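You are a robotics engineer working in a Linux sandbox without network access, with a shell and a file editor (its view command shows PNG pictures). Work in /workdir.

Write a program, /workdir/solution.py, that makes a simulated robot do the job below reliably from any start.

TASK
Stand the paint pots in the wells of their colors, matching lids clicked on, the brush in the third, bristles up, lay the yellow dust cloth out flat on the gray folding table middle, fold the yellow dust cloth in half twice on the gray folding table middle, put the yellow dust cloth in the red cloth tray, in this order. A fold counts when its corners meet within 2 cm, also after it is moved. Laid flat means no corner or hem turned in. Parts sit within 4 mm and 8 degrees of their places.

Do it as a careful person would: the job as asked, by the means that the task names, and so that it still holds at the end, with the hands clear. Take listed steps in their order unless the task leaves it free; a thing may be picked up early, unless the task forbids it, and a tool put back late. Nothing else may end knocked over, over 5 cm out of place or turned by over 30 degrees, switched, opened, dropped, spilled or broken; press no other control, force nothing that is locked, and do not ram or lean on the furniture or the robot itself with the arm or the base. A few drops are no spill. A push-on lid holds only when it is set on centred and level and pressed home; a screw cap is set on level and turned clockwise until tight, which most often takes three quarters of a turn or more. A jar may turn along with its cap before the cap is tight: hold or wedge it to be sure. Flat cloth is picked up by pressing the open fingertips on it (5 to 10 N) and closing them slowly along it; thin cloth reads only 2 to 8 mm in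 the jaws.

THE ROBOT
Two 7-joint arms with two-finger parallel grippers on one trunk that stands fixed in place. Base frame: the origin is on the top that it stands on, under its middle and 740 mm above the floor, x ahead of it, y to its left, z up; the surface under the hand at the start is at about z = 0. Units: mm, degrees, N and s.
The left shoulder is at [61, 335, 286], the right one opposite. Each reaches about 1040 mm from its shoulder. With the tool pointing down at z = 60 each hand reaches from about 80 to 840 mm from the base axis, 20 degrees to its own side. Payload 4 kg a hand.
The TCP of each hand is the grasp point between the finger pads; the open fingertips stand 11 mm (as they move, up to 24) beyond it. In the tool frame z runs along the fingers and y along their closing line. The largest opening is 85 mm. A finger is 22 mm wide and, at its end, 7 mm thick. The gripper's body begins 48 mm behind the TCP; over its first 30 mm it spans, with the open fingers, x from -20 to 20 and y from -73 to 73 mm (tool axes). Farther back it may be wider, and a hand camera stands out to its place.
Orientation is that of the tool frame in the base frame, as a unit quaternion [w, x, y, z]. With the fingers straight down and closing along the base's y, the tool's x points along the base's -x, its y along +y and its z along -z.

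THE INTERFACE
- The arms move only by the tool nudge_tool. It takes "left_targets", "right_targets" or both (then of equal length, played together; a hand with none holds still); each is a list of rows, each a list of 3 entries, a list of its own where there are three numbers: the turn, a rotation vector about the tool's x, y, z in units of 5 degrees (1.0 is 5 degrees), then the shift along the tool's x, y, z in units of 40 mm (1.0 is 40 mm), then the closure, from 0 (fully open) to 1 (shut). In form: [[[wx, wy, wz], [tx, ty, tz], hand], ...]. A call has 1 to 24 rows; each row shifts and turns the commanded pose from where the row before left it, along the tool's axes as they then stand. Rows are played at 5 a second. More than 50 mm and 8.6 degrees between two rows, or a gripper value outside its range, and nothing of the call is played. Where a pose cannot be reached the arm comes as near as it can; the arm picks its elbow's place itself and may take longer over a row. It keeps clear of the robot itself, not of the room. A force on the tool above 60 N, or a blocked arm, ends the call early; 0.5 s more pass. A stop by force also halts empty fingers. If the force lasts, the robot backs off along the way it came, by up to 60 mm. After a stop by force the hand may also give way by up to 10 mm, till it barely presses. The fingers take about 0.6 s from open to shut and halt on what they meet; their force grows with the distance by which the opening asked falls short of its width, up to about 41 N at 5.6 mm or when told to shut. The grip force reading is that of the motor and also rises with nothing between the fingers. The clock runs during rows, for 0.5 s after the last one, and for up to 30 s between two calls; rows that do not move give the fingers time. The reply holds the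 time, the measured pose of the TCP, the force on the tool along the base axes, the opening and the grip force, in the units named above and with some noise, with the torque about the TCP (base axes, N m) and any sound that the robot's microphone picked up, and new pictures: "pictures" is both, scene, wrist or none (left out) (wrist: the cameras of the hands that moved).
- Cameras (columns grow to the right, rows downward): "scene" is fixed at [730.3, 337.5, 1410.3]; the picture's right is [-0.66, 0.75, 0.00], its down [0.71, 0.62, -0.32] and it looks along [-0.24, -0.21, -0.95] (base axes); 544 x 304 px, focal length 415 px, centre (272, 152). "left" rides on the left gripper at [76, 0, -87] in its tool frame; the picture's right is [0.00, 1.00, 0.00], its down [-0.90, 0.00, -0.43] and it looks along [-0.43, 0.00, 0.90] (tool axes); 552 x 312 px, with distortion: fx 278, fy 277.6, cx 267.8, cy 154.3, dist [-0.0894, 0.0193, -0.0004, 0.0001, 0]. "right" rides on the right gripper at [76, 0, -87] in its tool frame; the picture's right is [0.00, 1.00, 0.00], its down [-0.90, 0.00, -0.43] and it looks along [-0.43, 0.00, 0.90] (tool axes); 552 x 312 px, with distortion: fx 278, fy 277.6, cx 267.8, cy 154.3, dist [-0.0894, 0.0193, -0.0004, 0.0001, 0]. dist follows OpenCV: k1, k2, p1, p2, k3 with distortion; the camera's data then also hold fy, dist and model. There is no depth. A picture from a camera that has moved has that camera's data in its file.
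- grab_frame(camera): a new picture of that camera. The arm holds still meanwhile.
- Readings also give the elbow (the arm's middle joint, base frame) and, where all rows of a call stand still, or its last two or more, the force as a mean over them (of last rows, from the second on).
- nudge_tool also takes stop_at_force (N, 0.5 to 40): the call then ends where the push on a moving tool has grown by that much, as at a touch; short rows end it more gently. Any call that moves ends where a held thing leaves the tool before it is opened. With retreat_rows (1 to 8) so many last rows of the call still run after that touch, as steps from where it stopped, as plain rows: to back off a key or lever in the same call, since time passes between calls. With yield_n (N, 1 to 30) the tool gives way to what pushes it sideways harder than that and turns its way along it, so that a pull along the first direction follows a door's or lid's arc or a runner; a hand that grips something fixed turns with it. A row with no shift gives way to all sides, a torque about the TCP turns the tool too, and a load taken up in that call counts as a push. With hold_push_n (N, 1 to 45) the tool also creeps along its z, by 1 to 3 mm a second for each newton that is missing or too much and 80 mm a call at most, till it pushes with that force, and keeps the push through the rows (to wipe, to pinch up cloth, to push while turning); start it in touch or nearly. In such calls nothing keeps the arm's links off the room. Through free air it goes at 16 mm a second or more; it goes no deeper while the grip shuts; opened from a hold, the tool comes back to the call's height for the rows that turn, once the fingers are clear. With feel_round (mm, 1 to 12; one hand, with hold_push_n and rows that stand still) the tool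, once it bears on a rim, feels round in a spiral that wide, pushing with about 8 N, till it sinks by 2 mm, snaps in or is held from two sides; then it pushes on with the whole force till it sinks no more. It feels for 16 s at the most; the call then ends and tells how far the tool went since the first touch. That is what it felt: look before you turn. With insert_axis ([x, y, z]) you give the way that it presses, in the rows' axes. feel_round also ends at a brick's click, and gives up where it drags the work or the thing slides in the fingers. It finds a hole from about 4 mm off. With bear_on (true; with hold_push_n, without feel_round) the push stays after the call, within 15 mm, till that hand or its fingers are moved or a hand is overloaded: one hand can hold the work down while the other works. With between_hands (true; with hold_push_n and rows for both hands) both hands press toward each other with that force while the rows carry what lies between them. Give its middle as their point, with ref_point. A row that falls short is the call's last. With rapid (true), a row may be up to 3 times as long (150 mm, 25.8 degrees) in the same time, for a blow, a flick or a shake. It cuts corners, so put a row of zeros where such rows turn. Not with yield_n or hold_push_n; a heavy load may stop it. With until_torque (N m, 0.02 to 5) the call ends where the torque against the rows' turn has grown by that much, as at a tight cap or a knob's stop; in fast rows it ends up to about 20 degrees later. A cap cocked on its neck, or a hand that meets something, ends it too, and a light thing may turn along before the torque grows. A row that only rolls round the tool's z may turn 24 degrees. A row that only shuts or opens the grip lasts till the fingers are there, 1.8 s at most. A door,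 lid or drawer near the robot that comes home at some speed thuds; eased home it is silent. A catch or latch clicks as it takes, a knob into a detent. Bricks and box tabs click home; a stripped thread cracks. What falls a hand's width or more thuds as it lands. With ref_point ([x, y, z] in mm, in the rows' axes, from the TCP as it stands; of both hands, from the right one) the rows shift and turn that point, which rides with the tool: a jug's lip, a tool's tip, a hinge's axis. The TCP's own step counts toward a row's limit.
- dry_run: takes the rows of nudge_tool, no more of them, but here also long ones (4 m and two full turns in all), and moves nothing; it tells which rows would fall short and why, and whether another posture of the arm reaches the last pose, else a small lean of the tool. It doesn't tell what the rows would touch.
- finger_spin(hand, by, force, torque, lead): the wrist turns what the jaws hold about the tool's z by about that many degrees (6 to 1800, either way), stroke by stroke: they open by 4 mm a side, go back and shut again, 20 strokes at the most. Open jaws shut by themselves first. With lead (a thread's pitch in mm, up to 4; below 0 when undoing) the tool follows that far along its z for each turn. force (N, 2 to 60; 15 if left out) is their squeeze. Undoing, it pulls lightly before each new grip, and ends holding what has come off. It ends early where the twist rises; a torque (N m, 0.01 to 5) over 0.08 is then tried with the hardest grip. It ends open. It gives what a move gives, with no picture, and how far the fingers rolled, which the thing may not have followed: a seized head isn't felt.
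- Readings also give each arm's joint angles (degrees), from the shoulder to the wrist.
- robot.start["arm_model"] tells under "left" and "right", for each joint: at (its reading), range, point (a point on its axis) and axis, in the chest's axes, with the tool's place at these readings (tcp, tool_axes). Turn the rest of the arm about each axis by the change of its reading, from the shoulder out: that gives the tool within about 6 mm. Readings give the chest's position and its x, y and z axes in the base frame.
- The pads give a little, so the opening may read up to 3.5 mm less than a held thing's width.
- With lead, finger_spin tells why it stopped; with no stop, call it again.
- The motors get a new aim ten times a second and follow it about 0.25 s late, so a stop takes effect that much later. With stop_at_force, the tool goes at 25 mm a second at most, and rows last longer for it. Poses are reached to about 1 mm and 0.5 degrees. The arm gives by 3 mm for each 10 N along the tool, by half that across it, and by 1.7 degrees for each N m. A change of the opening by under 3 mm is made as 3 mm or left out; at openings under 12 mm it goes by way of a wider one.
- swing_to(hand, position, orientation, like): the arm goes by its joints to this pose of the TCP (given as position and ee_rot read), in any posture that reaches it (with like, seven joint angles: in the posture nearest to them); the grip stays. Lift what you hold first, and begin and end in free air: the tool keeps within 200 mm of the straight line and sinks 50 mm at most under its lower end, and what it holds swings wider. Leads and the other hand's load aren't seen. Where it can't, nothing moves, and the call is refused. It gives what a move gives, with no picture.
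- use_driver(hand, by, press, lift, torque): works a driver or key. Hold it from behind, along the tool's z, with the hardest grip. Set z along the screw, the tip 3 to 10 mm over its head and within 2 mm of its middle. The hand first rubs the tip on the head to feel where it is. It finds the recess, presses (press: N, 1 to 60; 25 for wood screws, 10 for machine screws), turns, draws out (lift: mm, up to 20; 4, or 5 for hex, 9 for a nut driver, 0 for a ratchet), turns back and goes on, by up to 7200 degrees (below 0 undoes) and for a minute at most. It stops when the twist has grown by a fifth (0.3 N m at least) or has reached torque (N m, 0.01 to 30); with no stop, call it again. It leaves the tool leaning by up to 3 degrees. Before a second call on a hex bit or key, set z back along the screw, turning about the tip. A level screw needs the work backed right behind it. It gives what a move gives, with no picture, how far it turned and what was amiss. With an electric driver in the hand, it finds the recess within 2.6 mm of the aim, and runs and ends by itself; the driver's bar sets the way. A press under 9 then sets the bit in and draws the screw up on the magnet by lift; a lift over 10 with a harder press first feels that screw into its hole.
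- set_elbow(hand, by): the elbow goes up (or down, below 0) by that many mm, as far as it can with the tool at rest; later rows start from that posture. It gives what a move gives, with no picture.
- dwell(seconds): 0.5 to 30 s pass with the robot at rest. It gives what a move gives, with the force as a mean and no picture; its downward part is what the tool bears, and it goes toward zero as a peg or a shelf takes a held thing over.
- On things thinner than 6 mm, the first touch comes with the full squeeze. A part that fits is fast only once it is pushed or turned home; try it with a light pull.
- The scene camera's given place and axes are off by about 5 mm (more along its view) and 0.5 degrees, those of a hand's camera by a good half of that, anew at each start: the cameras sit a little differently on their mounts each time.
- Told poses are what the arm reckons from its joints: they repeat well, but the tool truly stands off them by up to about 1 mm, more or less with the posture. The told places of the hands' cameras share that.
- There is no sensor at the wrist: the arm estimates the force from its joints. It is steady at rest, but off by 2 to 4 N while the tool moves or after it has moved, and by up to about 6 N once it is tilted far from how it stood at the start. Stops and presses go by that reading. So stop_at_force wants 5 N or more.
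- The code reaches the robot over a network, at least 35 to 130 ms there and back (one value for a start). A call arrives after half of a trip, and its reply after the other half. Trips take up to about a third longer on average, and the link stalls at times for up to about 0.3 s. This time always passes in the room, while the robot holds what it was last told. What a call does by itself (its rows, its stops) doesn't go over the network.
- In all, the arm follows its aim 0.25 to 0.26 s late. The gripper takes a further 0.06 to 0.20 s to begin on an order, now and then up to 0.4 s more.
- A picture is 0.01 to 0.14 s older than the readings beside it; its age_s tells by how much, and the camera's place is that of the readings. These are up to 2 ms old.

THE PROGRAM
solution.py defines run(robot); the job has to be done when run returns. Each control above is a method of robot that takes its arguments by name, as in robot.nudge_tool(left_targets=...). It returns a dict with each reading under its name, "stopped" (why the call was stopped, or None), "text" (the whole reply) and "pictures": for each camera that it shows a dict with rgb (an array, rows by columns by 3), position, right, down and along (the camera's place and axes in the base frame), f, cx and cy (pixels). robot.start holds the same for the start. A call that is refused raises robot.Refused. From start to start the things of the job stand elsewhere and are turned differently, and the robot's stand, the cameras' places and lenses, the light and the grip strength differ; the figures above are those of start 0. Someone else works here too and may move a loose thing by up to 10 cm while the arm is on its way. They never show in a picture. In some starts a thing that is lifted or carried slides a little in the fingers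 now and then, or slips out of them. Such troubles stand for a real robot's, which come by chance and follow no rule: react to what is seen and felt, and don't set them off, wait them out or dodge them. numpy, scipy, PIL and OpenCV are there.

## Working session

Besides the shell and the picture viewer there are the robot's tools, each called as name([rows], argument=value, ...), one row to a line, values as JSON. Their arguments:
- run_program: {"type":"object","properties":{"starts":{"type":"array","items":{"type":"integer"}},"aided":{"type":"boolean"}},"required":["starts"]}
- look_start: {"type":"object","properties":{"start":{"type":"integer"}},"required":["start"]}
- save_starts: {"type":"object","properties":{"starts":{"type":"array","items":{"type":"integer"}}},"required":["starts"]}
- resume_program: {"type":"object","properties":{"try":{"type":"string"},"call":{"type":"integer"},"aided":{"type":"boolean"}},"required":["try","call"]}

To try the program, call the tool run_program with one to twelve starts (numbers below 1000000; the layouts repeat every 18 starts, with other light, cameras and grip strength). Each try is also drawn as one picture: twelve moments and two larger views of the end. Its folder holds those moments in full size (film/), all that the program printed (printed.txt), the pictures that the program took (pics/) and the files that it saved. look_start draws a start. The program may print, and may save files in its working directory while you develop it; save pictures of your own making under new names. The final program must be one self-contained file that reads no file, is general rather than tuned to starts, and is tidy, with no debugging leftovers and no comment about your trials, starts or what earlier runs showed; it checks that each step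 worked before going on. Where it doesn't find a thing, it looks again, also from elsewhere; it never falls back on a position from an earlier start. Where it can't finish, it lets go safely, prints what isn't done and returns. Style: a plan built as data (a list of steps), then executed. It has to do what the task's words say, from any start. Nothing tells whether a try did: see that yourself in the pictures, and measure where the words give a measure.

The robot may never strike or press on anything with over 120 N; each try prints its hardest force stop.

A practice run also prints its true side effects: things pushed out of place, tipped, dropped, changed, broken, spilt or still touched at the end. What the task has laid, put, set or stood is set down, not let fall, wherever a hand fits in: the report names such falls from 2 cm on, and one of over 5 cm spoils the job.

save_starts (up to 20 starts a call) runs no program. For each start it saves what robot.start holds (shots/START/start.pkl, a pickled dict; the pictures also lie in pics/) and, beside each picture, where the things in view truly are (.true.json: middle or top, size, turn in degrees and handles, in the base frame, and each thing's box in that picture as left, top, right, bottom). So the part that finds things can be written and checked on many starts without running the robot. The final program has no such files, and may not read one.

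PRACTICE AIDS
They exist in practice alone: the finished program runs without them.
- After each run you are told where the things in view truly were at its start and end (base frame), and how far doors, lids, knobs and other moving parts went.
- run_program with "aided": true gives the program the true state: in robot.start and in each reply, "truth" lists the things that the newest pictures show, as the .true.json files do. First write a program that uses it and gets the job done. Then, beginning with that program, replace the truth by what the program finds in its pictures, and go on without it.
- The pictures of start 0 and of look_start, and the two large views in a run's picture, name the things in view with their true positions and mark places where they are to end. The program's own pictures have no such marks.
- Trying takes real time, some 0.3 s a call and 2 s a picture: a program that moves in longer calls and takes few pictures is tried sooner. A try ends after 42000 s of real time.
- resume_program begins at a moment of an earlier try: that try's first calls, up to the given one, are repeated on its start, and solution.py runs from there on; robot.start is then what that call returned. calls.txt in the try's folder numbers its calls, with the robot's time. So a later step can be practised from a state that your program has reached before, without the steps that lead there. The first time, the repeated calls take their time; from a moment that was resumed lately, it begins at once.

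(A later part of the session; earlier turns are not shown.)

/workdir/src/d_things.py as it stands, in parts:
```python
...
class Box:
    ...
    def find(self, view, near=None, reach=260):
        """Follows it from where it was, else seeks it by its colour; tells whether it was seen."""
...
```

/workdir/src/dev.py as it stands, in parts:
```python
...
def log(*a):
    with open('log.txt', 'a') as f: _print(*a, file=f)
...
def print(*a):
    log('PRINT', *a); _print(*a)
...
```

```bash
cd /workdir; cat src/g_cloth.py; cat src/dev2.py; cat src/x13.py
```

```text
# ---------------------------------------------------------------- handling the cloth
# Most moves with the cloth are of one kind: pinch it, let it hang, glide it onto the table and let go.
# Held by two corners it spreads out. Held by the ends of its middle line it falls in half, corner on corner.

MIDDLE_SIZE = 400.0
ROBOT_BLOCKS = [block((0, 0), (0, 0), 50, 60), block((0, 0), (42, 0), 32, 110),
                block((61, 335), (61, 335), 54, 300), block((61, -335), (61, -335), 54, 300)]


@dataclasses.dataclass
class Grip:
    """A place to pinch: the fingers close along the heading, give or take the play in degrees."""
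    xy: np.ndarray
    heading: float
    opening: float
    play: float = 0.0
    height: float = 2.0
    upright: float = 12.0       # the lean that costs one
    slant: float = None         # at a corner: from the heading to the line that halves the corner


@dataclasses.dataclass
class Hold:
    """How the cloth hangs from its grips, and how it is to lie behind them when it has landed."""
    grips: list
    span: float                 # between the hands
    drop: float                 # from the fingertips down to the hem
    lead: float                 # of the cloth ahead of the hands
    width: float
    body: float = None          # held by an edge or a corner: the heading from there into the cloth
    lean: tuple = (0.0,)        # of the fingers, in the last keys
    strict: float = 12.0        # the miss of that lean that costs one
    rear: tuple = (0.0, 0.0)    # toward the side that had better trail, as long as the cost of its leading
    clockwise: float = 0.0      # the cost of each degree that the cloth is turned that way, which tends to skew it
    bias: float = 0.0           # of the pinches, toward the side that will trail
    stray: float = 25.0         # the cost of landing wholly outside the table's middle
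    nearest: float = 0.0        # the least x that is sought for the middle of the landed cloth
    then: object = None         # from a flight to the holds that may come next, the likeliest first
    after: object = None        # from a flight to the further cost of how it leaves the cloth
    EXACT = 0                   # in so many last keys the lean has to be the wished one

    @property
    def length(self):
        return self.drop + self.lead

    @property
    def glide(self):
        """Rows of distance ahead and height of the fingertips that lay the cloth out behind them, hem first."""
        drop = self.drop
        return np.array([(0, drop + 18), (70, drop - 22), (drop / 2 + 58, drop / 2), (drop + 14, 32), (drop + 36, 18)])


class Lay(Hold):
    """A hold by an edge. Its glide ends straight down, so that the held hem lands ahead, and with a stroke onward."""
    OVER, SLANT, PULL, LEAN, EXACT = 28.0, -4.0, 2.8, 28.0, 2

    @property
    def length(self):
        return self.drop + self.lead + 20

    @property
    def glide(self):
        drop, end = self.drop, self.drop + 32
        return np.vstack([super().glide[:3], (drop + 10, self.OVER + 16), (end, self.OVER),
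                          (end + self.SLANT, 10), (end + self.SLANT, 5), (end + 35, 5)])


@dataclasses.dataclass
class Flight:
    """A planned move: each hand's grip and its keys from the pinch on, and how the cloth lands."""
    cost: float
    hold: Hold
    grips: dict
    keys: dict
    course: float
    ahead: np.ndarray           # at the pinch: toward the side of the cloth that will lead
    shape: np.ndarray           # the landed cloth's corners, the two by the hands first

    def part(self, first, last=None):
        return [keys[first:last] for keys in self.keys.values()]


class ClothHandler:
    """Plans and makes single moves with the cloth."""
    STRETCH, TILT = 6.0, 0.7

    def __init__(self, scene):
        self.scene, self.body = scene, scene.body

    # ------------------------------------------------------------ planning

    @staticmethod
    def pinch_ways(hand, grip):
        """The ways down onto a grip, with their costs."""
        ways, costs = [], []
        for turn in (0.0, -grip.play, grip.play)[:3 if grip.play else 1]:
            for yaw in hand.yaws(grip.xy, grip.heading + 90 + turn):
                for lean in (0, -4, 4, -10, 10, -20, 20):
                    low = tip_pose(grip.xy + heading(yaw) * lean * 0.4, grip.height + abs(lean) * 0.17, yaw,
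                                   heading(yaw) * lean, grip.opening)
                    ways.append([moved(low, dz=SAFE_HEIGHT), moved(low, dz=40), low])
                    costs.append((turn / 15) ** 2 + (lean / grip.upright) ** 2)
        return np.array(ways), np.array(costs)

    def pinches(self, grips, keep=3):
        """The cheapest ways to take the grips, no two alike in their wrists' turns: (cost, {hand: (grip, pose)})."""
        body, found = self.body, []
        for hands in itertools.permutations(body.hands):
            options = [self.pinch_ways(hand, grip) for hand, grip in zip(hands, grips)]
            options += [(np.array([[body.rest_pose(hands[1])] * 3]), 0.0)] * (2 - len(grips))
            trials = [Rehearsal(hand, ways, body.blocks(), steps=1) for hand, (ways, _) in zip(hands, options)]
            costs = [trial.cost + extra for trial, (_, extra) in zip(trials, options)]
            picks = np.array(list(itertools.product(*[np.argsort(cost)[:10] for cost in costs])))
            gaps = gap_between(trials[0].balls[picks[:, 0]], COARSE_RADII, trials[1].balls[picks[:, 1]], COARSE_RADII)
            total = sum(cost[pick] for cost, pick in zip(costs, picks.T)) + 2 * tightest(gaps, 10, 45)
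            seen = []
            for i in np.argsort(total):
                lows = np.array([trial.ways[pick, -1] for trial, pick in zip(trials, picks[i])])
                if total[i] < FORBIDDEN and all(abs(lows[:, 3] - other).max() > 90 for other in seen):
                    seen.append(lows[:, 3])
                    found.append((float(total[i]), dict(zip(hands, zip(grips, lows)))))
        return sorted(found, key=lambda option: option[0])[:keep]

    def ease(self, grips):
        """The cost of taking these grips."""
        return min([FORBIDDEN] + [cost for cost, _ in self.pinches(grips, 1)])

    def outside(self, corners):
        """The share of a rectangle that lies outside the table's middle."""
        u, v = (share.reshape(-1, 1) for share in np.meshgrid(*[np.linspace(0.03, 0.97, 12)] * 2))
        points = corners[..., :1, :] + u * (corners[..., 1:2, :] - corners[..., :1, :]) \
            + v * (corners[..., 3:, :] - corners[..., :1, :])
        return np.clip((abs(points - self.scene.middle).max(-1) - MIDDLE_SIZE / 2) / 24 + 0.5, 0, 1).mean(-1)

    def room(self, points):
        """How far these places on the table are from the robot and from all that stands there."""
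        tray = self.scene.tray
        beside = (abs(spun(points - tray.xy, -tray.yaw)) - (tray.LENGTH / 2, tray.WIDTH / 2)).max(-1)
        return np.minimum(plan_gap(points, np.array(ROBOT_BLOCKS + self.body.things())).min(-1), beside)

    def landings(self, hold):
        """Places to land the cloth on: rows of cost, the hands' last x and y, and their course; and the cloth's corners."""
        shifts = np.array([(x, y) for x in range(-40, 161, 20) for y in range(-120, 121, 30)], float)
        centres = np.maximum(self.scene.middle, (hold.nearest, -math.inf)) + shifts
        along, aside = np.linspace(20 - hold.glide[-1, 0], hold.lead + 6, 21), np.linspace(-0.5, 0.5, 17) * hold.width
        swept = np.array([*itertools.product(along, aside[::8]), *itertools.product(along[::10], aside)])
        rows, corners = [], []
        for course in range(-180, 180, 15):
            ends = centres + heading(course) * (hold.length / 2 - hold.lead)
            shapes = centres[:, None] + rectangle((0, 0), course, hold.length, hold.width)
            cost = hold.stray * self.outside(shapes) + (shifts ** 2).sum(1) / 130 ** 2 \
                + 2 * squeeze(self.room(ends[:, None] + spun(swept, course)).min(1), 4, 25)
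            best = np.argsort(cost)[[0, 1, 2, 4, 7, 11, 17, 25]]
            rows.append(np.c_[cost[best], ends[best], np.full(len(best), course)]), corners.append(shapes[best])
        rows, corners = np.vstack(rows), np.vstack(corners)
        return rows[rows[:, 0] < FORBIDDEN], corners[rows[:, 0] < FORBIDDEN]

    @staticmethod
    def ways(hold, taken, ends, courses):
        """For each landing, each hand's keys from the pinch to the end of the glide, and how far the cloth turns."""
        glide, places = hold.glide, np.array([grip.xy for grip, _ in taken.values()])
        centre = places.mean(0)
        line = bearing(places[0] - places[-1]) if len(places) == 2 else hold.body + 90
        if hold.body is None:
            turns = wrap(courses - line - 90, 180)
        else:
            ahead = line + 90 + 180 * (abs(wrap(line + 90 - hold.body)) < 90)
            turns = wrap(courses - ahead)
        onward = np.array([heading(course) for course in courses])
        shares = np.r_[0, 0, 0, 0.33, 0.67, [1] * (1 + len(glide))]
        spans = np.r_[0, min(hold.span, apart(places[0], places[-1])), [hold.span] * (len(shares) - 2)]
        ways = {}
        for (hand, (grip, low)), side in zip(taken.items(), (1, -1) if len(places) == 2 else (0,)):
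            half = np.array([[heading(line + turn * share) * side for share in shares] for turn in turns])
            keys = np.zeros(half.shape[:2] + (7,))
            keys[:, :, :2] = centre + (ends - onward * glide[-1, 0] - centre)[:, None] * shares[:, None] + half * spans[:, None] / 2
            keys[:, 6:, :2] += onward[:, None] * glide[:, :1]
            keys[:, 0, :2] = grip.xy
            keys[:, :, 2] = np.r_[max(min(110.0, hold.drop / 2), tip_of(low)[2]), [hold.drop + 45] * 5, glide[:, 1]]
            twist = 0.0
            if grip.slant is not None:
                twist = wrap(bearing(-heading(line) * side - heading(ahead)) - grip.heading - grip.slant)
            keys[:, :, 3] = low[3] + turns[:, None] * shares + twist * np.r_[0, 0.5, 0.5, [1] * (3 + len(glide))]
            ways[hand] = keys
        wishes = onward[:, None] * np.r_[[0] * (len(shares) - len(hold.lean)), hold.lean][:, None]
        leans = easy_leans({hand: keys[:, :, :3].reshape(-1, 3) for hand, keys in ways.items()}, wishes.reshape(-1, 2))
        for hand, (grip, low) in taken.items():
            keys = ways[hand]
            misses, last = leans[hand].reshape(wishes.shape) - wishes, len(shares) - hold.EXACT
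            misses[:, last:] *= np.maximum(0, 1 - 6 / (np.linalg.norm(misses[:, last:], axis=2, keepdims=True) + 1e-9))
            keys[:, :, 4:6] = wishes + misses
            keys[:, 0, 4:6] = (keys[:, 0, 4:6] + low[4:6]) / 2
            ways[hand] = np.concatenate([np.tile(low, (len(turns), 1, 1)), by_tips(keys)], 1)
            ways[hand][:, :2, :2] -= hold.bias * np.array([[heading(angle)] for angle in courses - turns])
        return ways, turns

    def flights(self, hold, pinches=None):
        """The flights that can be made with a hold, the easiest first."""
        pinches = pinches or self.pinches(hold.grips)
        rows, shapes = self.landings(hold) if pinches else ((), ())
        flights = []
        for cost, taken in pinches if len(rows) else ():
            ways, turns = self.ways(hold, taken, rows[:, 1:3], rows[:, 3])
            ahead = np.array([heading(angle) for angle in rows[:, 3] - turns])
            total = cost + rows[:, 0] + (turns / 120) ** 2 + np.maximum(0, ahead @ hold.rear) - hold.clockwise * np.minimum(0, turns)
            easy, onward = np.ones(len(rows), bool), np.array([heading(course) for course in rows[:, 3]])
            for hand, keys in ways.items():
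                leans = (keys[:, -len(hold.lean):, 4:6] * onward[:, None]).sum(2)
                total += (((leans - hold.lean) / hold.strict) ** 2).mean(1)
                if hold.EXACT:
                    total += 1.5 * np.maximum(leans[:, -1], 0) + np.linalg.norm(keys[:, -1, 4:6], axis=1) / 3
                azimuth = np.degrees(np.arctan2(*(keys[:, :, 1::-1] - hand.model.shoulder[1::-1]).transpose(2, 0, 1)))
                easy &= abs(keys[:, :, 3] - azimuth).max(1) < 185
            ranks = ((rows[:, 3] == rows[:, 3:]) & (total < total[:, None])).sum(1)
            picks = np.flatnonzero(easy)[np.argsort((total + 0.8 * ranks)[easy])[:52]]
            strains = self.body.rate({hand: keys[picks] for hand, keys in ways.items()}) if len(picks) else ()
            flights += [(Flight(total[i] + strain, hold, {hand: grip for hand, (grip, _) in taken.items()},
                                {hand: keys[i] for hand, keys in ways.items()}, rows[i, 3], ahead[i], shapes[i]), strain)
                        for i, strain in zip(picks, strains)]
        flights.sort(key=lambda pair: pair[0].cost)
        for flight, strain in flights[:3] if flights and flights[0][0].cost >= FORBIDDEN else ():
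            eased, flight.keys = self.body.polish(flight.keys, np.r_[[0.02] * (len(hold.glide) + 5), 0.1, 0.3])
            flight.cost += eased - strain
        return sorted((flight for flight, _ in flights if flight.cost < FORBIDDEN), key=lambda flight: flight.cost)

    def plan(self, hold):
        """The best flight for a hold, with a view to the move that is to follow it; or None."""
        tried = []
        for flight in self.flights(hold):
            if flight.cost >= min([FORBIDDEN] + [other.cost - 0.3 for other in tried]) or len(tried) == 16:
                break
            if all(abs(flight.shape - other.shape).max() > 45 for other in tried):
                flight.cost += hold.after(flight) if hold.after else 0
                if hold.then:
                    flight.cost += min(FORBIDDEN / 2, max(self.ease(following.grips) for following in hold.then(flight)))
                tried.append(flight)
        tried.sort(key=lambda flight: flight.cost)
        best = None
        for flight in tried[:5]:
            if best and best.cost < flight.cost + 1.5:
                break
            if hold.then and flight.cost < FORBIDDEN / 2:
                following = self.flights(hold.then(flight)[0])
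                flight.cost += min(following[0].cost, FORBIDDEN / 4) * 0.7 if following else FORBIDDEN / 2
            best = flight if not best or flight.cost < best.cost else best
        return best

    # ------------------------------------------------------------ moving

    def press(self, lows, force):
        """Sets the fingertips on the cloth at these poses; a hand with none keeps out of the way."""
        body = self.body
        body.travel({hand: moved(lows[hand], dz=SAFE_HEIGHT) if hand in lows else body.rest_pose(hand) for hand in body.hands})
        body.play_out(Path(*lows).to(*[moved(low, dz=14) for low in lows.values()]))
        for hand in lows:
            hand.aim = moved(hand.pose, opening=hand.aim[6])
        body.play_out(Path(*lows).to(*[moved(low, dz=1) for low in lows.values()], rows=2))
< truncated lines 260-313 >
...n, min(gain + 37, 25), 4) if by_hem else ():
            self.body.play_out(Path(*hands).to(*widened(gain)).wait(3))
            idle = np.clip(tension(), 0, 4) if idle is None else idle
            if tension() - idle > Lay.PULL:
                break
        self.change_span(flight, gain - 0.45 * max(0.0, tension() - 8))

    def change_span(self, flight, gain):
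        """Fits the rest of a flight to the span that the cloth has allowed. With a much shorter one it is planned anew."""
        first, second = flight.part(3)
        lines = (first - second)[:, :2] / np.linalg.norm((first - second)[:, :2], axis=1, keepdims=True)
        first[:, :2] += lines * gain / 2
        second[:, :2] -= lines * gain / 2
        if gain < -14:
            taken = {hand: (flight.grips[hand], keys[0]) for hand, keys in flight.keys.items()}
            others = self.flights(dataclasses.replace(flight.hold, span=flight.hold.span + gain), [(0.0, taken)])
            if not others:
                raise Trouble("the cloth is held too short to be laid out")
            flight.keys, flight.course, flight.shape = others[0].keys, others[0].course, others[0].shape

    def glide(self, flight):
        """Lets the pinched cloth hang, and lays it out behind the hands."""
        hands = list(flight.keys)
        self.hang(flight)
        self.body.raise_elbows(hands, 15)
        self.body.play_out(Path(*hands).through(flight.part(3, 8), 190).wait(4))
        self.body.raise_elbows(hands, 12)
        path = Path(*hands).through(flight.part(8, 10), 150)
        if any(hand.joints[1] < 0 for hand in hands):   # the upper arm passes the upright, where its elbow may stray
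            self.body.play_out(path)
            self.body.raise_elbows(hands, 22)
            path = Path(*hands)
        self.body.play_out(path.through(flight.part(10, 12), 90))

    def let_go(self, flight):
        """Lets go of a crease and draws the fingers off it."""
        path = Path(*flight.keys).grip(36, 2).wait(1)
        self.body.play_out(path.to(*[moved(p, heading(flight.course) * 40, 30) for p in path.ends()], speed=80).up(70))

    def set_down(self, flight):
        """Lands the held hem. The fingers open, pressed on it, as they stroke onward, and so draw the pinches flat.

        Where the arms have no room for that, the hem is just let go."""
        body, hands, onward = self.body, list(flight.keys), heading(flight.course)
        path, stroke = Path(*hands), onward * np.diff(flight.hold.glide[-2:, 0])
        landed = [moved(keys[-2], dz=np.linalg.norm(keys[-2, 4:6]) * 0.17) for keys in flight.keys.values()]
        path.through(flight.part(-3, -2), 60).to(*landed, speed=60)
        if body.make_room({hand: np.vstack([rows, moved(rows[-1], stroke)]) for hand, rows in path.rows.items()}):
            body.play_out(path.wait(1))
            if body.make_room({hand: np.array([hand.aim, moved(hand.aim, stroke)]) for hand in hands}):
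                self.bear_down(hands, 9)
                self.slide_jaws(hands, np.linspace(12, 44, 5), 9, stroke)
                body.play_out(Path(*hands).up(30, speed=90).up(70))
                return
        body.play_out(Path(*hands).grip(44, 3).up(100))

    def stretch(self, spots, moves):
        """Presses both hands on the cloth and draws it taut between them; tells whether they could reach."""
        line = bearing(spots[1] - spots[0])
        found = [option for turn in (0, 90) for option in self.pinches([Grip(xy, line + turn, 0.0, upright=20) for xy in spots], 1)]
        for cost, taken in sorted(found, key=lambda option: option[0]):
            ways = {hand: np.array([[low, moved(low, move)]]) for (hand, (_, low)), move in zip(taken.items(), moves)}
            if max(cost, self.body.rate(ways)[0]) < FORBIDDEN / 4:
                self.press({hand: way[0, 0] for hand, way in ways.items()}, self.STRETCH)
                path = Path(*ways).to(*[moved(hand.aim, move) for hand, move in zip(ways, moves)], speed=40)
                self.body.play(path.wait(2), hold_push_n=self.STRETCH)
                self.body.play_out(Path(*ways).up(12, speed=30).up(100))
                return True
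        return False

    def stroke(self, corner, outward, length):
        """Strokes a corner flat from so far inside it. One finger holds the cloth down while the other one opens."""
        opening = min(length + 22, 80.0)
        shift = outward * (opening - 10) / 2
        for _, taken in self.pinches([Grip(corner - outward * (length + 12) + shift, bearing(outward), opening, 15)], 1):
            for hand, (_, low) in taken.items():
                self.press({hand: by_tips(np.r_[tip_of(low) - (*shift, 0), low[3], low[4:6] + outward * self.TILT, 10])}, 8)
                self.slide_jaws([hand], np.linspace(10, opening, 9)[1:], 8, shift)
                self.body.play_out(Path(hand).up(30, speed=90).up(70))
                return True
        return False

    def pat(self, spots, outward):
        """Presses the cloth flat with the shut fingertips, spot after spot."""
        body, options = self.body, []
        for hand in body.hands:
            ways, costs = [], []
            for yaw, lean, aside in itertools.product(hand.yaws(spots[0], bearing(outward) + 90), (0, -10, 10, -20, 20), (0, -5, 5)):
                lows = [tip_pose(spot, 2 + abs(aside) * 0.19, yaw, outward * lean + across(outward) * aside)
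                        for spot in (spots[0], spots[-1])]
                ways.append([moved(lows[0], dz=SAFE_HEIGHT), *lows, moved(lows[1], dz=SAFE_HEIGHT)])
                costs.append((lean / 14) ** 2 + (aside / 4) ** 2 + abs(yaw - hand.aim[3]) / 180)
            costs = body.rate({hand: np.array(ways)}) + costs
            options.append((costs.min() + (hand is body.right), hand, ways[np.argmin(costs)]))
        cost, hand, way = min(options, key=lambda option: option[0])
        if cost >= FORBIDDEN:
            for part in np.array_split(spots, 2) if len(spots) > 2 else ():
                self.pat(part, outward)
            return
        body.travel({other: way[0] if other is hand else body.rest_pose(other) for other in body.hands})
        path = Path(hand)
        for low in np.linspace(way[1], way[2], len(spots)):
            body.play_out(path.to(moved(low, dz=26)).to(moved(low, dz=3), speed=60))
            body.play(Path(hand).wait(5), hold_push_n=14)
            path = Path(hand).to(moved(low, dz=26))
        body.play_out(path.up(100))

    def drag(self, corners, goal):
        """Slides a folded cloth, with the open fingertips pressed on its middle, till its corners lie at the goal."""
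        hand, start, end = self.body.left, corners.mean(0), goal.mean(0)
        diagonal = bearing(corners[3] - corners[1])
        shares, ways, costs = np.linspace(0, 1, 7), [], []
        least, rim = wrap(bearing(goal[3] - goal[1]) - diagonal), subdivided(corners[None, [0, 1, 2, 3, 0]], 3)[0] - start
        for bow, late, yaw, lean, whole in itertools.product((0, 0.12, -0.1, -0.2), (0.0, 0.35), hand.yaws(start, diagonal, 45),
                                                             (0, -8, 8, -16, 16), (least, least - 360 * np.sign(least))[:1 + (abs(least) > 90)]):
            places = start + np.outer(shares, end - start) + np.outer(np.sin(np.pi * shares ** 0.7), across(end - start) * bow)
            turns = whole * np.clip((shares - late) / 0.6, 0, 1)
            room = self.room(np.array([place + spun(rim, turn) for place, turn in zip(places, turns)]))
            ways.append([pose(place, 7 + abs(lean) * 0.17, yaw + turn, heading(yaw + turn) * lean, 80) for place, turn in zip(places, turns)])
            costs.append(abs(bow) * 8 + abs(lean) / 4 + late + abs(whole) / 90 + abs(wrap(yaw - diagonal - 90, 180)) / 20
                         + 3 * np.minimum(squeeze(room[1:].min(), 0, 30), 20))
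        ways = by_tips(ways)
        costs = self.body.rate({hand: ways}) + costs
        if costs.min() >= FORBIDDEN:
            raise Trouble("no way to slide the cloth")
        way = ways[np.argmin(costs)]
        self.press({hand: way[0]}, 9)
        self.body.play(Path(hand).through([way[1:] + np.eye(7)[2] * (hand.aim[2] - way[0, 2])], 90).wait(1), hold_push_n=9)
        self.body.play_out(Path(hand).up(30, speed=80).up(70))

    def take_edge(self, key, outward):
        """Takes the four corners that stand out over the table's edge by their faces; tells whether it has them all."""
        body, hand = self.body, self.body.left
        above, beside = moved(key, outward * 25, 135, 70), moved(key, outward * 50, 0, 70)
        body.travel({hand: above})
        body.play_out(Path(hand).to(beside).to(moved(key, opening=70), speed=70).wait(1))
        body.play_out(Path(hand).grip(14, 4).grip(0).wait(2))
        taken = hand.opening >= 3.3
        if not taken:
            body.play_out(Path(hand).grip(70, 3).to(beside, speed=70).to(above))
        return taken

    def slip_out(self):
        """Lets go of an edge that is held by its faces: the upper finger opens, and the lower one is drawn out."""
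        body, hand = self.body, self.body.left
        axes, loose = axes_of(hand.aim), moved(hand.aim, opening=32)
        loose[:3] += axes[:, 1] * np.sign(axes[2, 1]) * 14
        body.play_out(Path(hand).to(loose, rows=3).wait(2))
        body.play_out(Path(hand).to(loose - np.r_[axes[:, 2] * 45, np.zeros(4)], speed=70).up(90))
class Cap(BaseException): pass
_run, _take = run, Body.take
def _capped(self, reply):
    r = _take(self, reply)
    if reply['clock'] > CAP: raise Cap()
    return r
Body.take = _capped
LAY = {}
def cloth_line(tag):
    c = SHOTS[-1]['truth'].get('yellow dust cloth')
    if not c: return f'{tag} no truth'
    C = np.array(c['own_corners']); d = lambda i, j: int(round(np.linalg.norm(C[i] - C[j])))
    D = {f'{i}{j}': d(i, j) for i, j in ((0, 3), (1, 2), (0, 1), (2, 3), (0, 2), (1, 3))}
    if max(D.values()) < 90:
        ds = f'SPREAD {max(D.values())}'
        if len(LAY.get('order', ())) == 4:
            R = C[LAY['order']]; C = R; ds += f" T{LAY['top']}"
            if 'frame' in LAY: X = ((R[:, :2] - R[1, :2]) @ LAY['frame']).round().astype(int); ds += f' OB,IT,OT-IB {X[[0, 2, 3]].tolist()}'.replace(', ', ',')
    else: ds = ' '.join(f'{k}:{v}' for k, v in D.items() if (v < 70 or min(D.values()) >= 70) and (c['lies_open'] < .8 or k not in ('02', '13')))
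    return f"{tag} n{len(SHOTS) - 1} open {c['lies_open']} top {c['top_z']:.0f} z {str(C[:, 2].astype(int).tolist()).replace(' ', '')} {ds}"
def watch(cls, name, shoot=None, show=None, before=None):
    f = getattr(cls, name)
    def g(self, *a, **k):
        if before: before(self, *a)
        r = f(self, *a, **k)
        cams = shoot(self, *a) if shoot else ()
        for cam in cams:
            self.body.robot.tag = name; self.body.robot.grab_frame(camera=cam)
        log('EV', round(self.body.reply['clock']), name, show(self, r, *a) if show else '', cloth_line('|') if cams or name == 'see' else '')
        return r
    setattr(cls, name, g)
def _sheet(self, s, *a):
    size = CLOTH if s.area > 60000 or a[0] > 400 else HALF if s.area > 34000 else QUARTER; l = s.flaws(size).round().astype(int); q = s.quad(); L = side_lengths(q).round().astype(int).tolist()
    c = last('yellow dust cloth'); rough = ''
    if size is QUARTER and c: rough = f" r{s.roughness(q[np.argmin(np.linalg.norm(q - np.mean(c['own_corners'], 0)[:2], axis=1))], 60, 13):.1f}"
    return f"{'' if s.whole else 'PART '}{L} w{s.flaws(size)[2]:.1f} c{s.flaws(size)[3]:.1f}{rough}".replace(', ', ',')
def _at(grips):
    c = last('yellow dust cloth'); C = np.array(c['own_corners'])[:, :2] if c else np.zeros((4, 2))
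    return ' '.join(f'{np.argmin(d)}@{d.min():.0f}' for g in grips for d in [np.linalg.norm(C - g.xy, axis=1)])
def _before(self, fl, force, *more):
    h = fl.hold; c = last('yellow dust cloth'); LAY['at'] = _at(h.grips) if isinstance(h, Lay) else ''
    if not isinstance(h, Lay) and c:
        C = np.array(c['own_corners'])[:, :2]; k = fl.part(0)[0]; u = heading(fl.course - (k[6, 3] - k[0, 3])); back = [i for i in range(4) if (C[i] - C.mean(0)) @ u < 0]
        if force < 12: LAY['top'] = back
        else:
            top = LAY['top']; LAY['order'] = [i for t, b in ((1, 0), (0, 0), (0, 1), (1, 1)) for i in range(4) if (i in top) == t and (i in back) == b]
            u = heading(fl.course); toward = unit(tip_of(fl.part(0)[1][-1])[:2] - tip_of(k[-1])[:2]); LAY['frame'] = np.c_[u, toward]
_both = lambda s, fl, *a: [h.side for h in fl.keys]
_open = lambda s, r, fl, *a: str([h.opening for h in fl.keys])
watch(ClothWork, 'see', show=_sheet)
watch(ClothHandler, 'pinch', lambda s, fl, f: _both(s, fl) if isinstance(fl.hold, Lay) or f > 12 else (), before=_before, show=lambda s, r, fl, f: f'{"" if isinstance(fl.hold, Lay) else "F1 " if f < 12 else "F2 "}{r} {"".join(h.side[0] for h in fl.keys)} o{fl.hold.grips[0].opening:.0f} {LAY["at"]} span {fl.hold.span:.0f} cost {fl.cost:.0f} at {fl.shape.mean(0).round().astype(int)} c{fl.course:.0f}')
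watch(ClothWork, 'wings', show=lambda s, r, fl: str(r.round().tolist()).replace('.0', '').replace(' ', '') + cloth_line(' |'))
watch(ClothHandler, 'glide', lambda s, fl: _both(s, fl)[:1], show=_open)
watch(ClothHandler, 'put_back')
watch(ClothHandler, 'change_span', show=lambda s, r, fl, g: f'taut {fl.hold.span + g:.0f} gain {g:.0f}')
watch(ClothHandler, 'stretch', show=lambda s, r, sp, mv: f'{r} {_at([Grip(x, 0, 0) for x in sp])} by {np.linalg.norm(mv, axis=1).round().astype(int)}')
watch(ClothHandler, 'stroke', show=lambda s, r, xy, o, n: f'{r} {_at([Grip(xy, 0, 0)])} len {n:.0f}')
watch(ClothWork, 'turn_over', show=lambda s, r, *a: r is not None, before=lambda *a: log('EV turn_over begins'))
watch(ClothHandler, 'take_edge', lambda *a: ['left'], lambda s, r, *a: f'{r} {s.body.left.opening}')
watch(PartHandler, 'dislodge')
watch(ClothHandler, 'drag', before=lambda *a: LAY.pop('frame', 0))
_out = Body.play_out
def _outed(self, path):
    r = _out(self, path); who = _who(2)
    if who.startswith('stow') and tip_of(path.ends()[0])[2] < 60:
        for h in path.hands: self.robot.tag = 'in ' + who.split('<')[0]; self.robot.grab_frame(camera=h.side)
        log('EV', who.split('<')[0], [h.opening for h in path.hands], 'LEFT' if r else '', cloth_line('|'))
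    elif r: log('EV left the tool', who)
    return r
Body.play_out = _outed
_execute = execute
def execute(plan, body):
    undone = _execute(plan, body)
    while not undone:
        log('EV', round(body.reply['clock']), 'ALL DONE', cloth_line('|')); _print('ALL DONE at', body.reply['clock'])
        if body.reply['clock'] > CAP - 200: break
        undone = _execute(plan[6:], body)
    return undone
def run(robot):
    vary(LIST.index(START) if START in LIST else 0)
    try: _run(spied(robot))
    except Cap: log('EV CAP'); _print('CAP')
    except Exception: log('CRASH', traceback.format_exc()); _print('CRASH')
LIST = []
CAP = 1100
def vary(V):
    pass
```

```bash
cd /workdir; cat > /tmp/f2.py <<'E'
import glob,re,sys
for r in sys.argv[1:]:
    print('==',r)
    for d in sorted(glob.glob(f'runs/{r}_start*')):
        L=[l.strip() for l in open(d+'/log.txt') if l.startswith('EV')]
        for i,l in enumerate(L):
            if 'pinch F2' in l:
                m=re.search(r'EV (\d+) pinch F2 (\[.*?\]) (\w+) o(\d+) .*span (\d+).* at (\[.*?\]) (c\S+)',l)
                half=[x for x in L[:i] if ' see ' in x][-1]
                hm=re.search(r'03:(\d+) 12:(\d+)|01:(\d+) 23:(\d+)',half)
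                out=''
                for x in L[i+1:i+8]:
                    if 'put_back' in x: out='PUTBACK';break
                    if 'change_span' in x: out+=' g'+x.split('gain')[1].split()[0]
                    if ' glide ' in x: out+=' gl'+re.search(r'\[.*?\]',x).group(0)
                    if ' see ' in x:
                        out+=' '+x[x.find('SPREAD'):] if 'SPREAD' in x else ' '+x[-40:]; break
                if 'PUTBACK' in out: continue
                print(d.split('start')[1], m.group(1), m.group(2), m.group(3),'sp',m.group(5),m.group(7),'half',hm.group(0) if hm else '?',out)
E
python3 /tmp/f2.py 024 025 026 027 028 030 031 032 033
```

```text
== 024
== 025
69 504 [3.9 3.5] rl sp 134 c-30 half 03:2 12:4  gl[3.5, 3.5] SPREAD 35 T[2, 3] OB,IT,OT-IB [[9,-5],[-2,0],[25,-23]]
70 758 [2.4 3.6] lr sp 134 c-45 half 03:8 12:8 
== 026
55 501 [3.7 5.9] rl sp 134 c-105 half 03:2 12:6  gl[3.7, 5.9] SPREAD 27 T[0, 1] OB,IT,OT-IB [[26,-8],[15,-16],[16,-16]]
56 758 [3.7 3.2] rl sp 137 c-60 half 03:5 12:13  gl[3.7, 3.2] SPREAD 36 T[0, 1] OB,IT,OT-IB [[26,-24],[12,-23],[17,-30]]
73 457 [4.1 4.1] lr sp 136 c45 half 03:5 12:9  gl[4.1, 4.1] SPREAD 38 T[2, 3] OB,IT,OT-IB [[35,-16],[12,-11],[13,-18]]
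75 494 [4.9 3.5] rl sp 134 c60 half 03:5 12:7  gl[4.9, 3.5] SPREAD 23 T[2, 3] OB,IT,OT-IB [[7,-5],[-15,-10],[-4,-6]]
76 557 [3.8 4.5] rl sp 135 c-60 half ?  gl[3.8, 4.5] SPREAD 25 T[0, 1] OB,IT,OT-IB [[6,-4],[-12,13],[-3,-7]]
80 534 [4.4 5.1] lr sp 133 c-45 half 03:3 12:5  gl[4.4, 4.8] SPREAD 16 T[2, 3] OB,IT,OT-IB [[11,-2],[-5,-1],[-3,-1]]
88 506 [3.6 4.8] rl sp 136 c-105 half 03:26 12:5  gl[3.6, 4.4] SPREAD 35 T[0, 1] OB,IT,OT-IB [[26,-23],[21,-9],[9,-27]]
== 027
85 331 [4.8 6.7] lr sp 133 c-75 half 03:2 12:5  g-0 gl[4.5, 6.4] SPREAD 20 T[0, 1] OB,IT,OT-IB [[16,2],[-2,-1],[-3,-4]]
87 398 [5.3 3.6] rl sp 135 c-60 half 03:2 12:3  g-0 gl[5.3, 3.6] SPREAD 15 T[0, 1] OB,IT,OT-IB [[8,7],[-5,1],[-2,-2]]
89 359 [4.4 4.4] rl sp 135 c60 half 03:2 12:4  g-0 gl[4.4, 4.4] SPREAD 16 T[0, 1] OB,IT,OT-IB [[10,-3],[-6,2],[2,2]]
92 351 [4.4 3.7] rl sp 133 c-105 half 03:11 12:21  g-0 gl[4.4, 3.7] SPREAD 21 T[0, 1] OB,IT,OT-IB [[10,9],[-11,4],[9,-5]]
== 028
100 630 [4.4 3.9] rl sp 112 c60 half 03:17 12:3  g0 gl[4.4, 3.6] SPREAD 24 T[2, 3] OB,IT,OT-IB [[7,-6],[-1,1],[22,-8]]
101 327 [4.8 3.7] rl sp 134 c45 half 03:4 12:8  g0 gl[4.8, 3.7] SPREAD 13 T[0, 1] OB,IT,OT-IB [[6,-5],[-5,-4],[-4,-1]]
101 1171 [4.8 6. ] rl sp 138 c-15 half 03:12 12:3  g0 gl[4.8, 5.5] SPREAD 17 T[0, 1] OB,IT,OT-IB [[13,-8],[-2,-5],[3,-6]]
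103 854 [8.1 3.2] rl sp 112 c60 half 03:2 12:3  g0 gl[3.9, 3.2] SPREAD 22 T[0, 1] OB,IT,OT-IB [[19,-11],[14,-1],[20,1]]
103 1145 [4.4 3.2] rl sp 115 c60 half 03:2 12:6  g0 gl[4.4, 3.2] SPREAD 17 T[0, 1] OB,IT,OT-IB [[8,-1],[-7,8],[-2,7]]
104 500 [4.4 3.6] rl sp 132 c45 half 03:8 12:2  g0 gl[4.4, 3.6] SPREAD 42 T[2, 3] OB,IT,OT-IB [[10,-3],[-24,21],[-3,13]]
104 822 [4.8 3.6] rl sp 135 c45 half 03:8 12:6  g0 gl[4.8, 3.6] SPREAD 35 T[2, 3] OB,IT,OT-IB [[10,-4],[-17,7],[16,-5]]
106 654 [4.4 4. ] rl sp 132 c45 half 03:18 12:4  g0 gl[4.4, 4.0] SPREAD 50 T[2, 3] OB,IT,OT-IB [[11,-6],[-1,5],[18,37]]
107 343 [4.3 4.3] rl sp 115 c60 half 03:3 12:5  g0 gl[4.3, 4.3] SPREAD 11 T[0, 1] OB,IT,OT-IB [[7,-3],[-1,0],[4,-1]]
109 572 [4.5 3.5] rl sp 114 c45 half 03:3 12:7  g0 gl[4.5, 3.5] SPREAD 17 T[2, 3] OB,IT,OT-IB [[8,-4],[-4,-5],[-4,3]]
109 949 [4.8 3.5] rl sp 113 c45 half 03:4 12:5  g0 gl[4.8, 3.5] SPREAD 20 T[2, 3] OB,IT,OT-IB [[13,-2],[-3,3],[-6,4]]
97 541 [4.7 5.3] rl sp 134 c45 half 03:6 12:5  g0 gl[4.7, 5.3] SPREAD 10 T[0, 1] OB,IT,OT-IB [[8,-6],[2,-2],[6,-5]]
97 1027 [4.3 4.7] rl sp 135 c45 half 03:8 12:3  g0 gl[4.3, 4.7] SPREAD 18 T[0, 1] OB,IT,OT-IB [[13,-3],[-5,-1],[-3,1]]
98 458 [4.3 3.7] rl sp 114 c45 half 03:3 12:3  g0 gl[4.3, 3.7] SPREAD 16 T[0, 1] OB,IT,OT-IB [[13,-5],[-2,-8],[-2,-5]]
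98 954 [4.3 4. ] rl sp 115 c45 half 03:4 12:5  g0 gl[4.3, 4.0] SPREAD 13 T[0, 1] OB,IT,OT-IB [[11,-6],[-1,-6],[-2,-5]]
99 454 [4.9 3.4] rl sp 134 c60 half 03:2 12:7  g0 gl[4.9, 3.4] SPREAD 11 T[0, 1] OB,IT,OT-IB [[8,-4],[-1,-9],[8,-7]]
99 938 [5.7 3.4] rl sp 133 c60 half 03:4 12:12  g0 gl[5.7, 3.4] SPREAD 24 T[0, 1] OB,IT,OT-IB [[9,-5],[-2,3],[15,-2]]
== 030
124 706 [4.1 3.5] rl sp 134 c45 half 03:2 12:2  g0 gl[3.5, 3.5] SPREAD 15 T[2, 3] OB,IT,OT-IB [[11,-3],[-4,-1],[-1,-1]]
130 1195 [4.9 3.6] rl sp 133 c45 half 03:5 12:5 
131 558 [6.7 3.8] rl sp 136 c-60 half 03:4 12:3  g0 gl[6.4, 3.8] SPREAD 33 T[2, 3] OB,IT,OT-IB [[27,-19],[18,-21],[23,-17]]
136 338 [4.4 6. ] rl sp 134 c60 half 03:6 12:5  g0 gl[4.4, 5.6] SPREAD 31 T[0, 1] OB,IT,OT-IB [[27,-16],[11,-11],[16,-1]]
137 396 [4.7 3.6] rl sp 133 c45 half 03:9 12:5  g0 gl[4.7, 3.6] SPREAD 24 T[0, 1] OB,IT,OT-IB [[9,-5],[-4,13],[-6,12]]
139 381 [4.  3.2] rl sp 133 c60 half 03:5 12:5  g0 gl[4.0, 3.2] SPREAD 35 T[0, 1] OB,IT,OT-IB [[33,-11],[21,-1],[25,2]]
== 031
140 389 [4.  3.5] rl sp 113 c45 half 03:3 12:5  g0 gl[4.0, 3.5] SPREAD 19 T[0, 1] OB,IT,OT-IB [[7,-3],[-4,-4],[14,-10]]
142 526 [4.4 5.2] rl sp 114 c45 half 03:5 12:4  g0 gl[4.4, 5.2] SPREAD 14 T[0, 1] OB,IT,OT-IB [[13,-6],[3,-4],[9,-4]]
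143 748 [5.1 3.6] lr sp 115 c-75 half 03:8 12:8  g0 gl[5.1, 3.6] SPREAD 69 T[2, 3] OB,IT,OT-IB [[61,-33],[5,-13],[2,-12]]
143 1106 [5.5 6.5] lr sp 121 c15 half 03:11 12:13  g0 gl[5.5, 3.6] SPREAD 23 T[2, 3] OB,IT,OT-IB [[9,-1],[-10,0],[-10,6]]
144 702 [4.  4.3] rl sp 115 c45 half 03:5 12:6  g0 gl[4.0, 4.0] SPREAD 23 T[0, 1] OB,IT,OT-IB [[8,-5],[5,-13],[17,-14]]
144 1046 [4.3 3.3] rl sp 114 c45 half 03:5 12:3  g0 gl[4.3, 3.3] SPREAD 23 T[0, 1] OB,IT,OT-IB [[22,-8],[13,-6],[10,-7]]
147 671 [4.5 3.2] rl sp 113 c60 half 03:1 12:15  g0 gl[4.5, 3.2] SPREAD 15 T[0, 1] OB,IT,OT-IB [[10,0],[-1,-9],[11,-4]]
== 032
== 033
182 364 [4.  3.2] rl sp 114 c30 half 03:3 12:4  g0 gl[4.0, 3.2] SPREAD 53 T[0, 1] OB,IT,OT-IB [[-4,-52],[-16,-46],[-10,-46]]
184 509 [4.  3.6] rl sp 114 c45 half 03:4 12:2  g0 gl[3.2, 3.6] SPREAD 30 T[0, 1] OB,IT,OT-IB [[4,-3],[-18,17],[-10,16]]
184 921 [4.  3.6] rl sp 114 c45 half 03:4 12:2  g0 gl[4.0, 3.6] SPREAD 23 T[0, 1] OB,IT,OT-IB [[13,-6],[-5,2],[-8,5]]
185 647 [4.4 3.5] rl sp 115 c60 half 03:5 12:2  g0 gl[4.4, 3.5] SPREAD 84 T[2, 3] OB,IT,OT-IB [[47,57],[-5,20],[-16,1]]
187 454 [3.9 3.6] rl sp 115 c45 half 03:6 12:3  g0 gl[3.9, 3.6] SPREAD 21 T[0, 1] OB,IT,OT-IB [[10,-7],[-6,-2],[-6,5]]
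188 380 [4.  7.7] rl sp 114 c45 half 03:4 12:2  g0 gl[4.0, 4.8] SPREAD 30 T[0, 1] OB,IT,OT-IB [[24,-18],[2,-1],[1,1]]
188 896 [3.5 5.6] rl sp 115 c45 half 03:4 12:2  g0 gl[3.5, 5.6] SPREAD 14 T[2, 3] OB,IT,OT-IB [[13,1],[3,-4],[0,-3]]
189 688 [3.9 3.2] rl sp 114 c45 half 03:2 12:9  g0 gl[3.9, 3.2] SPREAD 33 T[0, 1] OB,IT,OT-IB [[23,-19],[-3,1],[-1,-1]]
191 420 [3.5 3.5] rl sp 113 c45 half 03:16 12:10  g0 gl[3.5, 3.5] SPREAD 27 T[0, 1] OB,IT,OT-IB [[7,-1],[-16,12],[-7,8]]
191 1069 [4.1 4.1] rl sp 114 c45 half 03:9 12:14  g0 gl[4.1, 3.5] SPREAD 20 T[0, 1] OB,IT,OT-IB [[17,6],[4,-6],[4,-9]]
193 742 [3.6 3.6] rl sp 115 c45 half 03:4 12:7  g0 gl[3.6, 3.6] SPREAD 38 T[0, 1] OB,IT,OT-IB [[16,-3],[-6,3],[28,-15]]
196 550 [3.6 3.6] rl sp 114 c45 half 03:7 12:4  g0 gl[3.6, 3.6] SPREAD 37 T[0, 1] OB,IT,OT-IB [[30,-22],[21,-20],[20,-18]]
196 942 [3.9 3.6] rl sp 114 c45 half 03:35 12:9  g0 gl[3.6, 3.6] SPREAD 10 T[0, 1] OB,IT,OT-IB [[4,-7],[-6,-8],[3,-6]]
204 413 [3.6 3.6] rl sp 115 c45 half 03:3 12:8  g0 gl[3.6, 3.6] SPREAD 28 T[0, 1] OB,IT,OT-IB [[5,-4],[-21,6],[-8,3]]
204 960 [3.6 4.3] rl sp 114 c45 half 03:2 12:4  g0 gl[3.6, 4.0] SPREAD 21 T[2, 3] OB,IT,OT-IB [[4,-1],[-13,10],[-8,16]]
```

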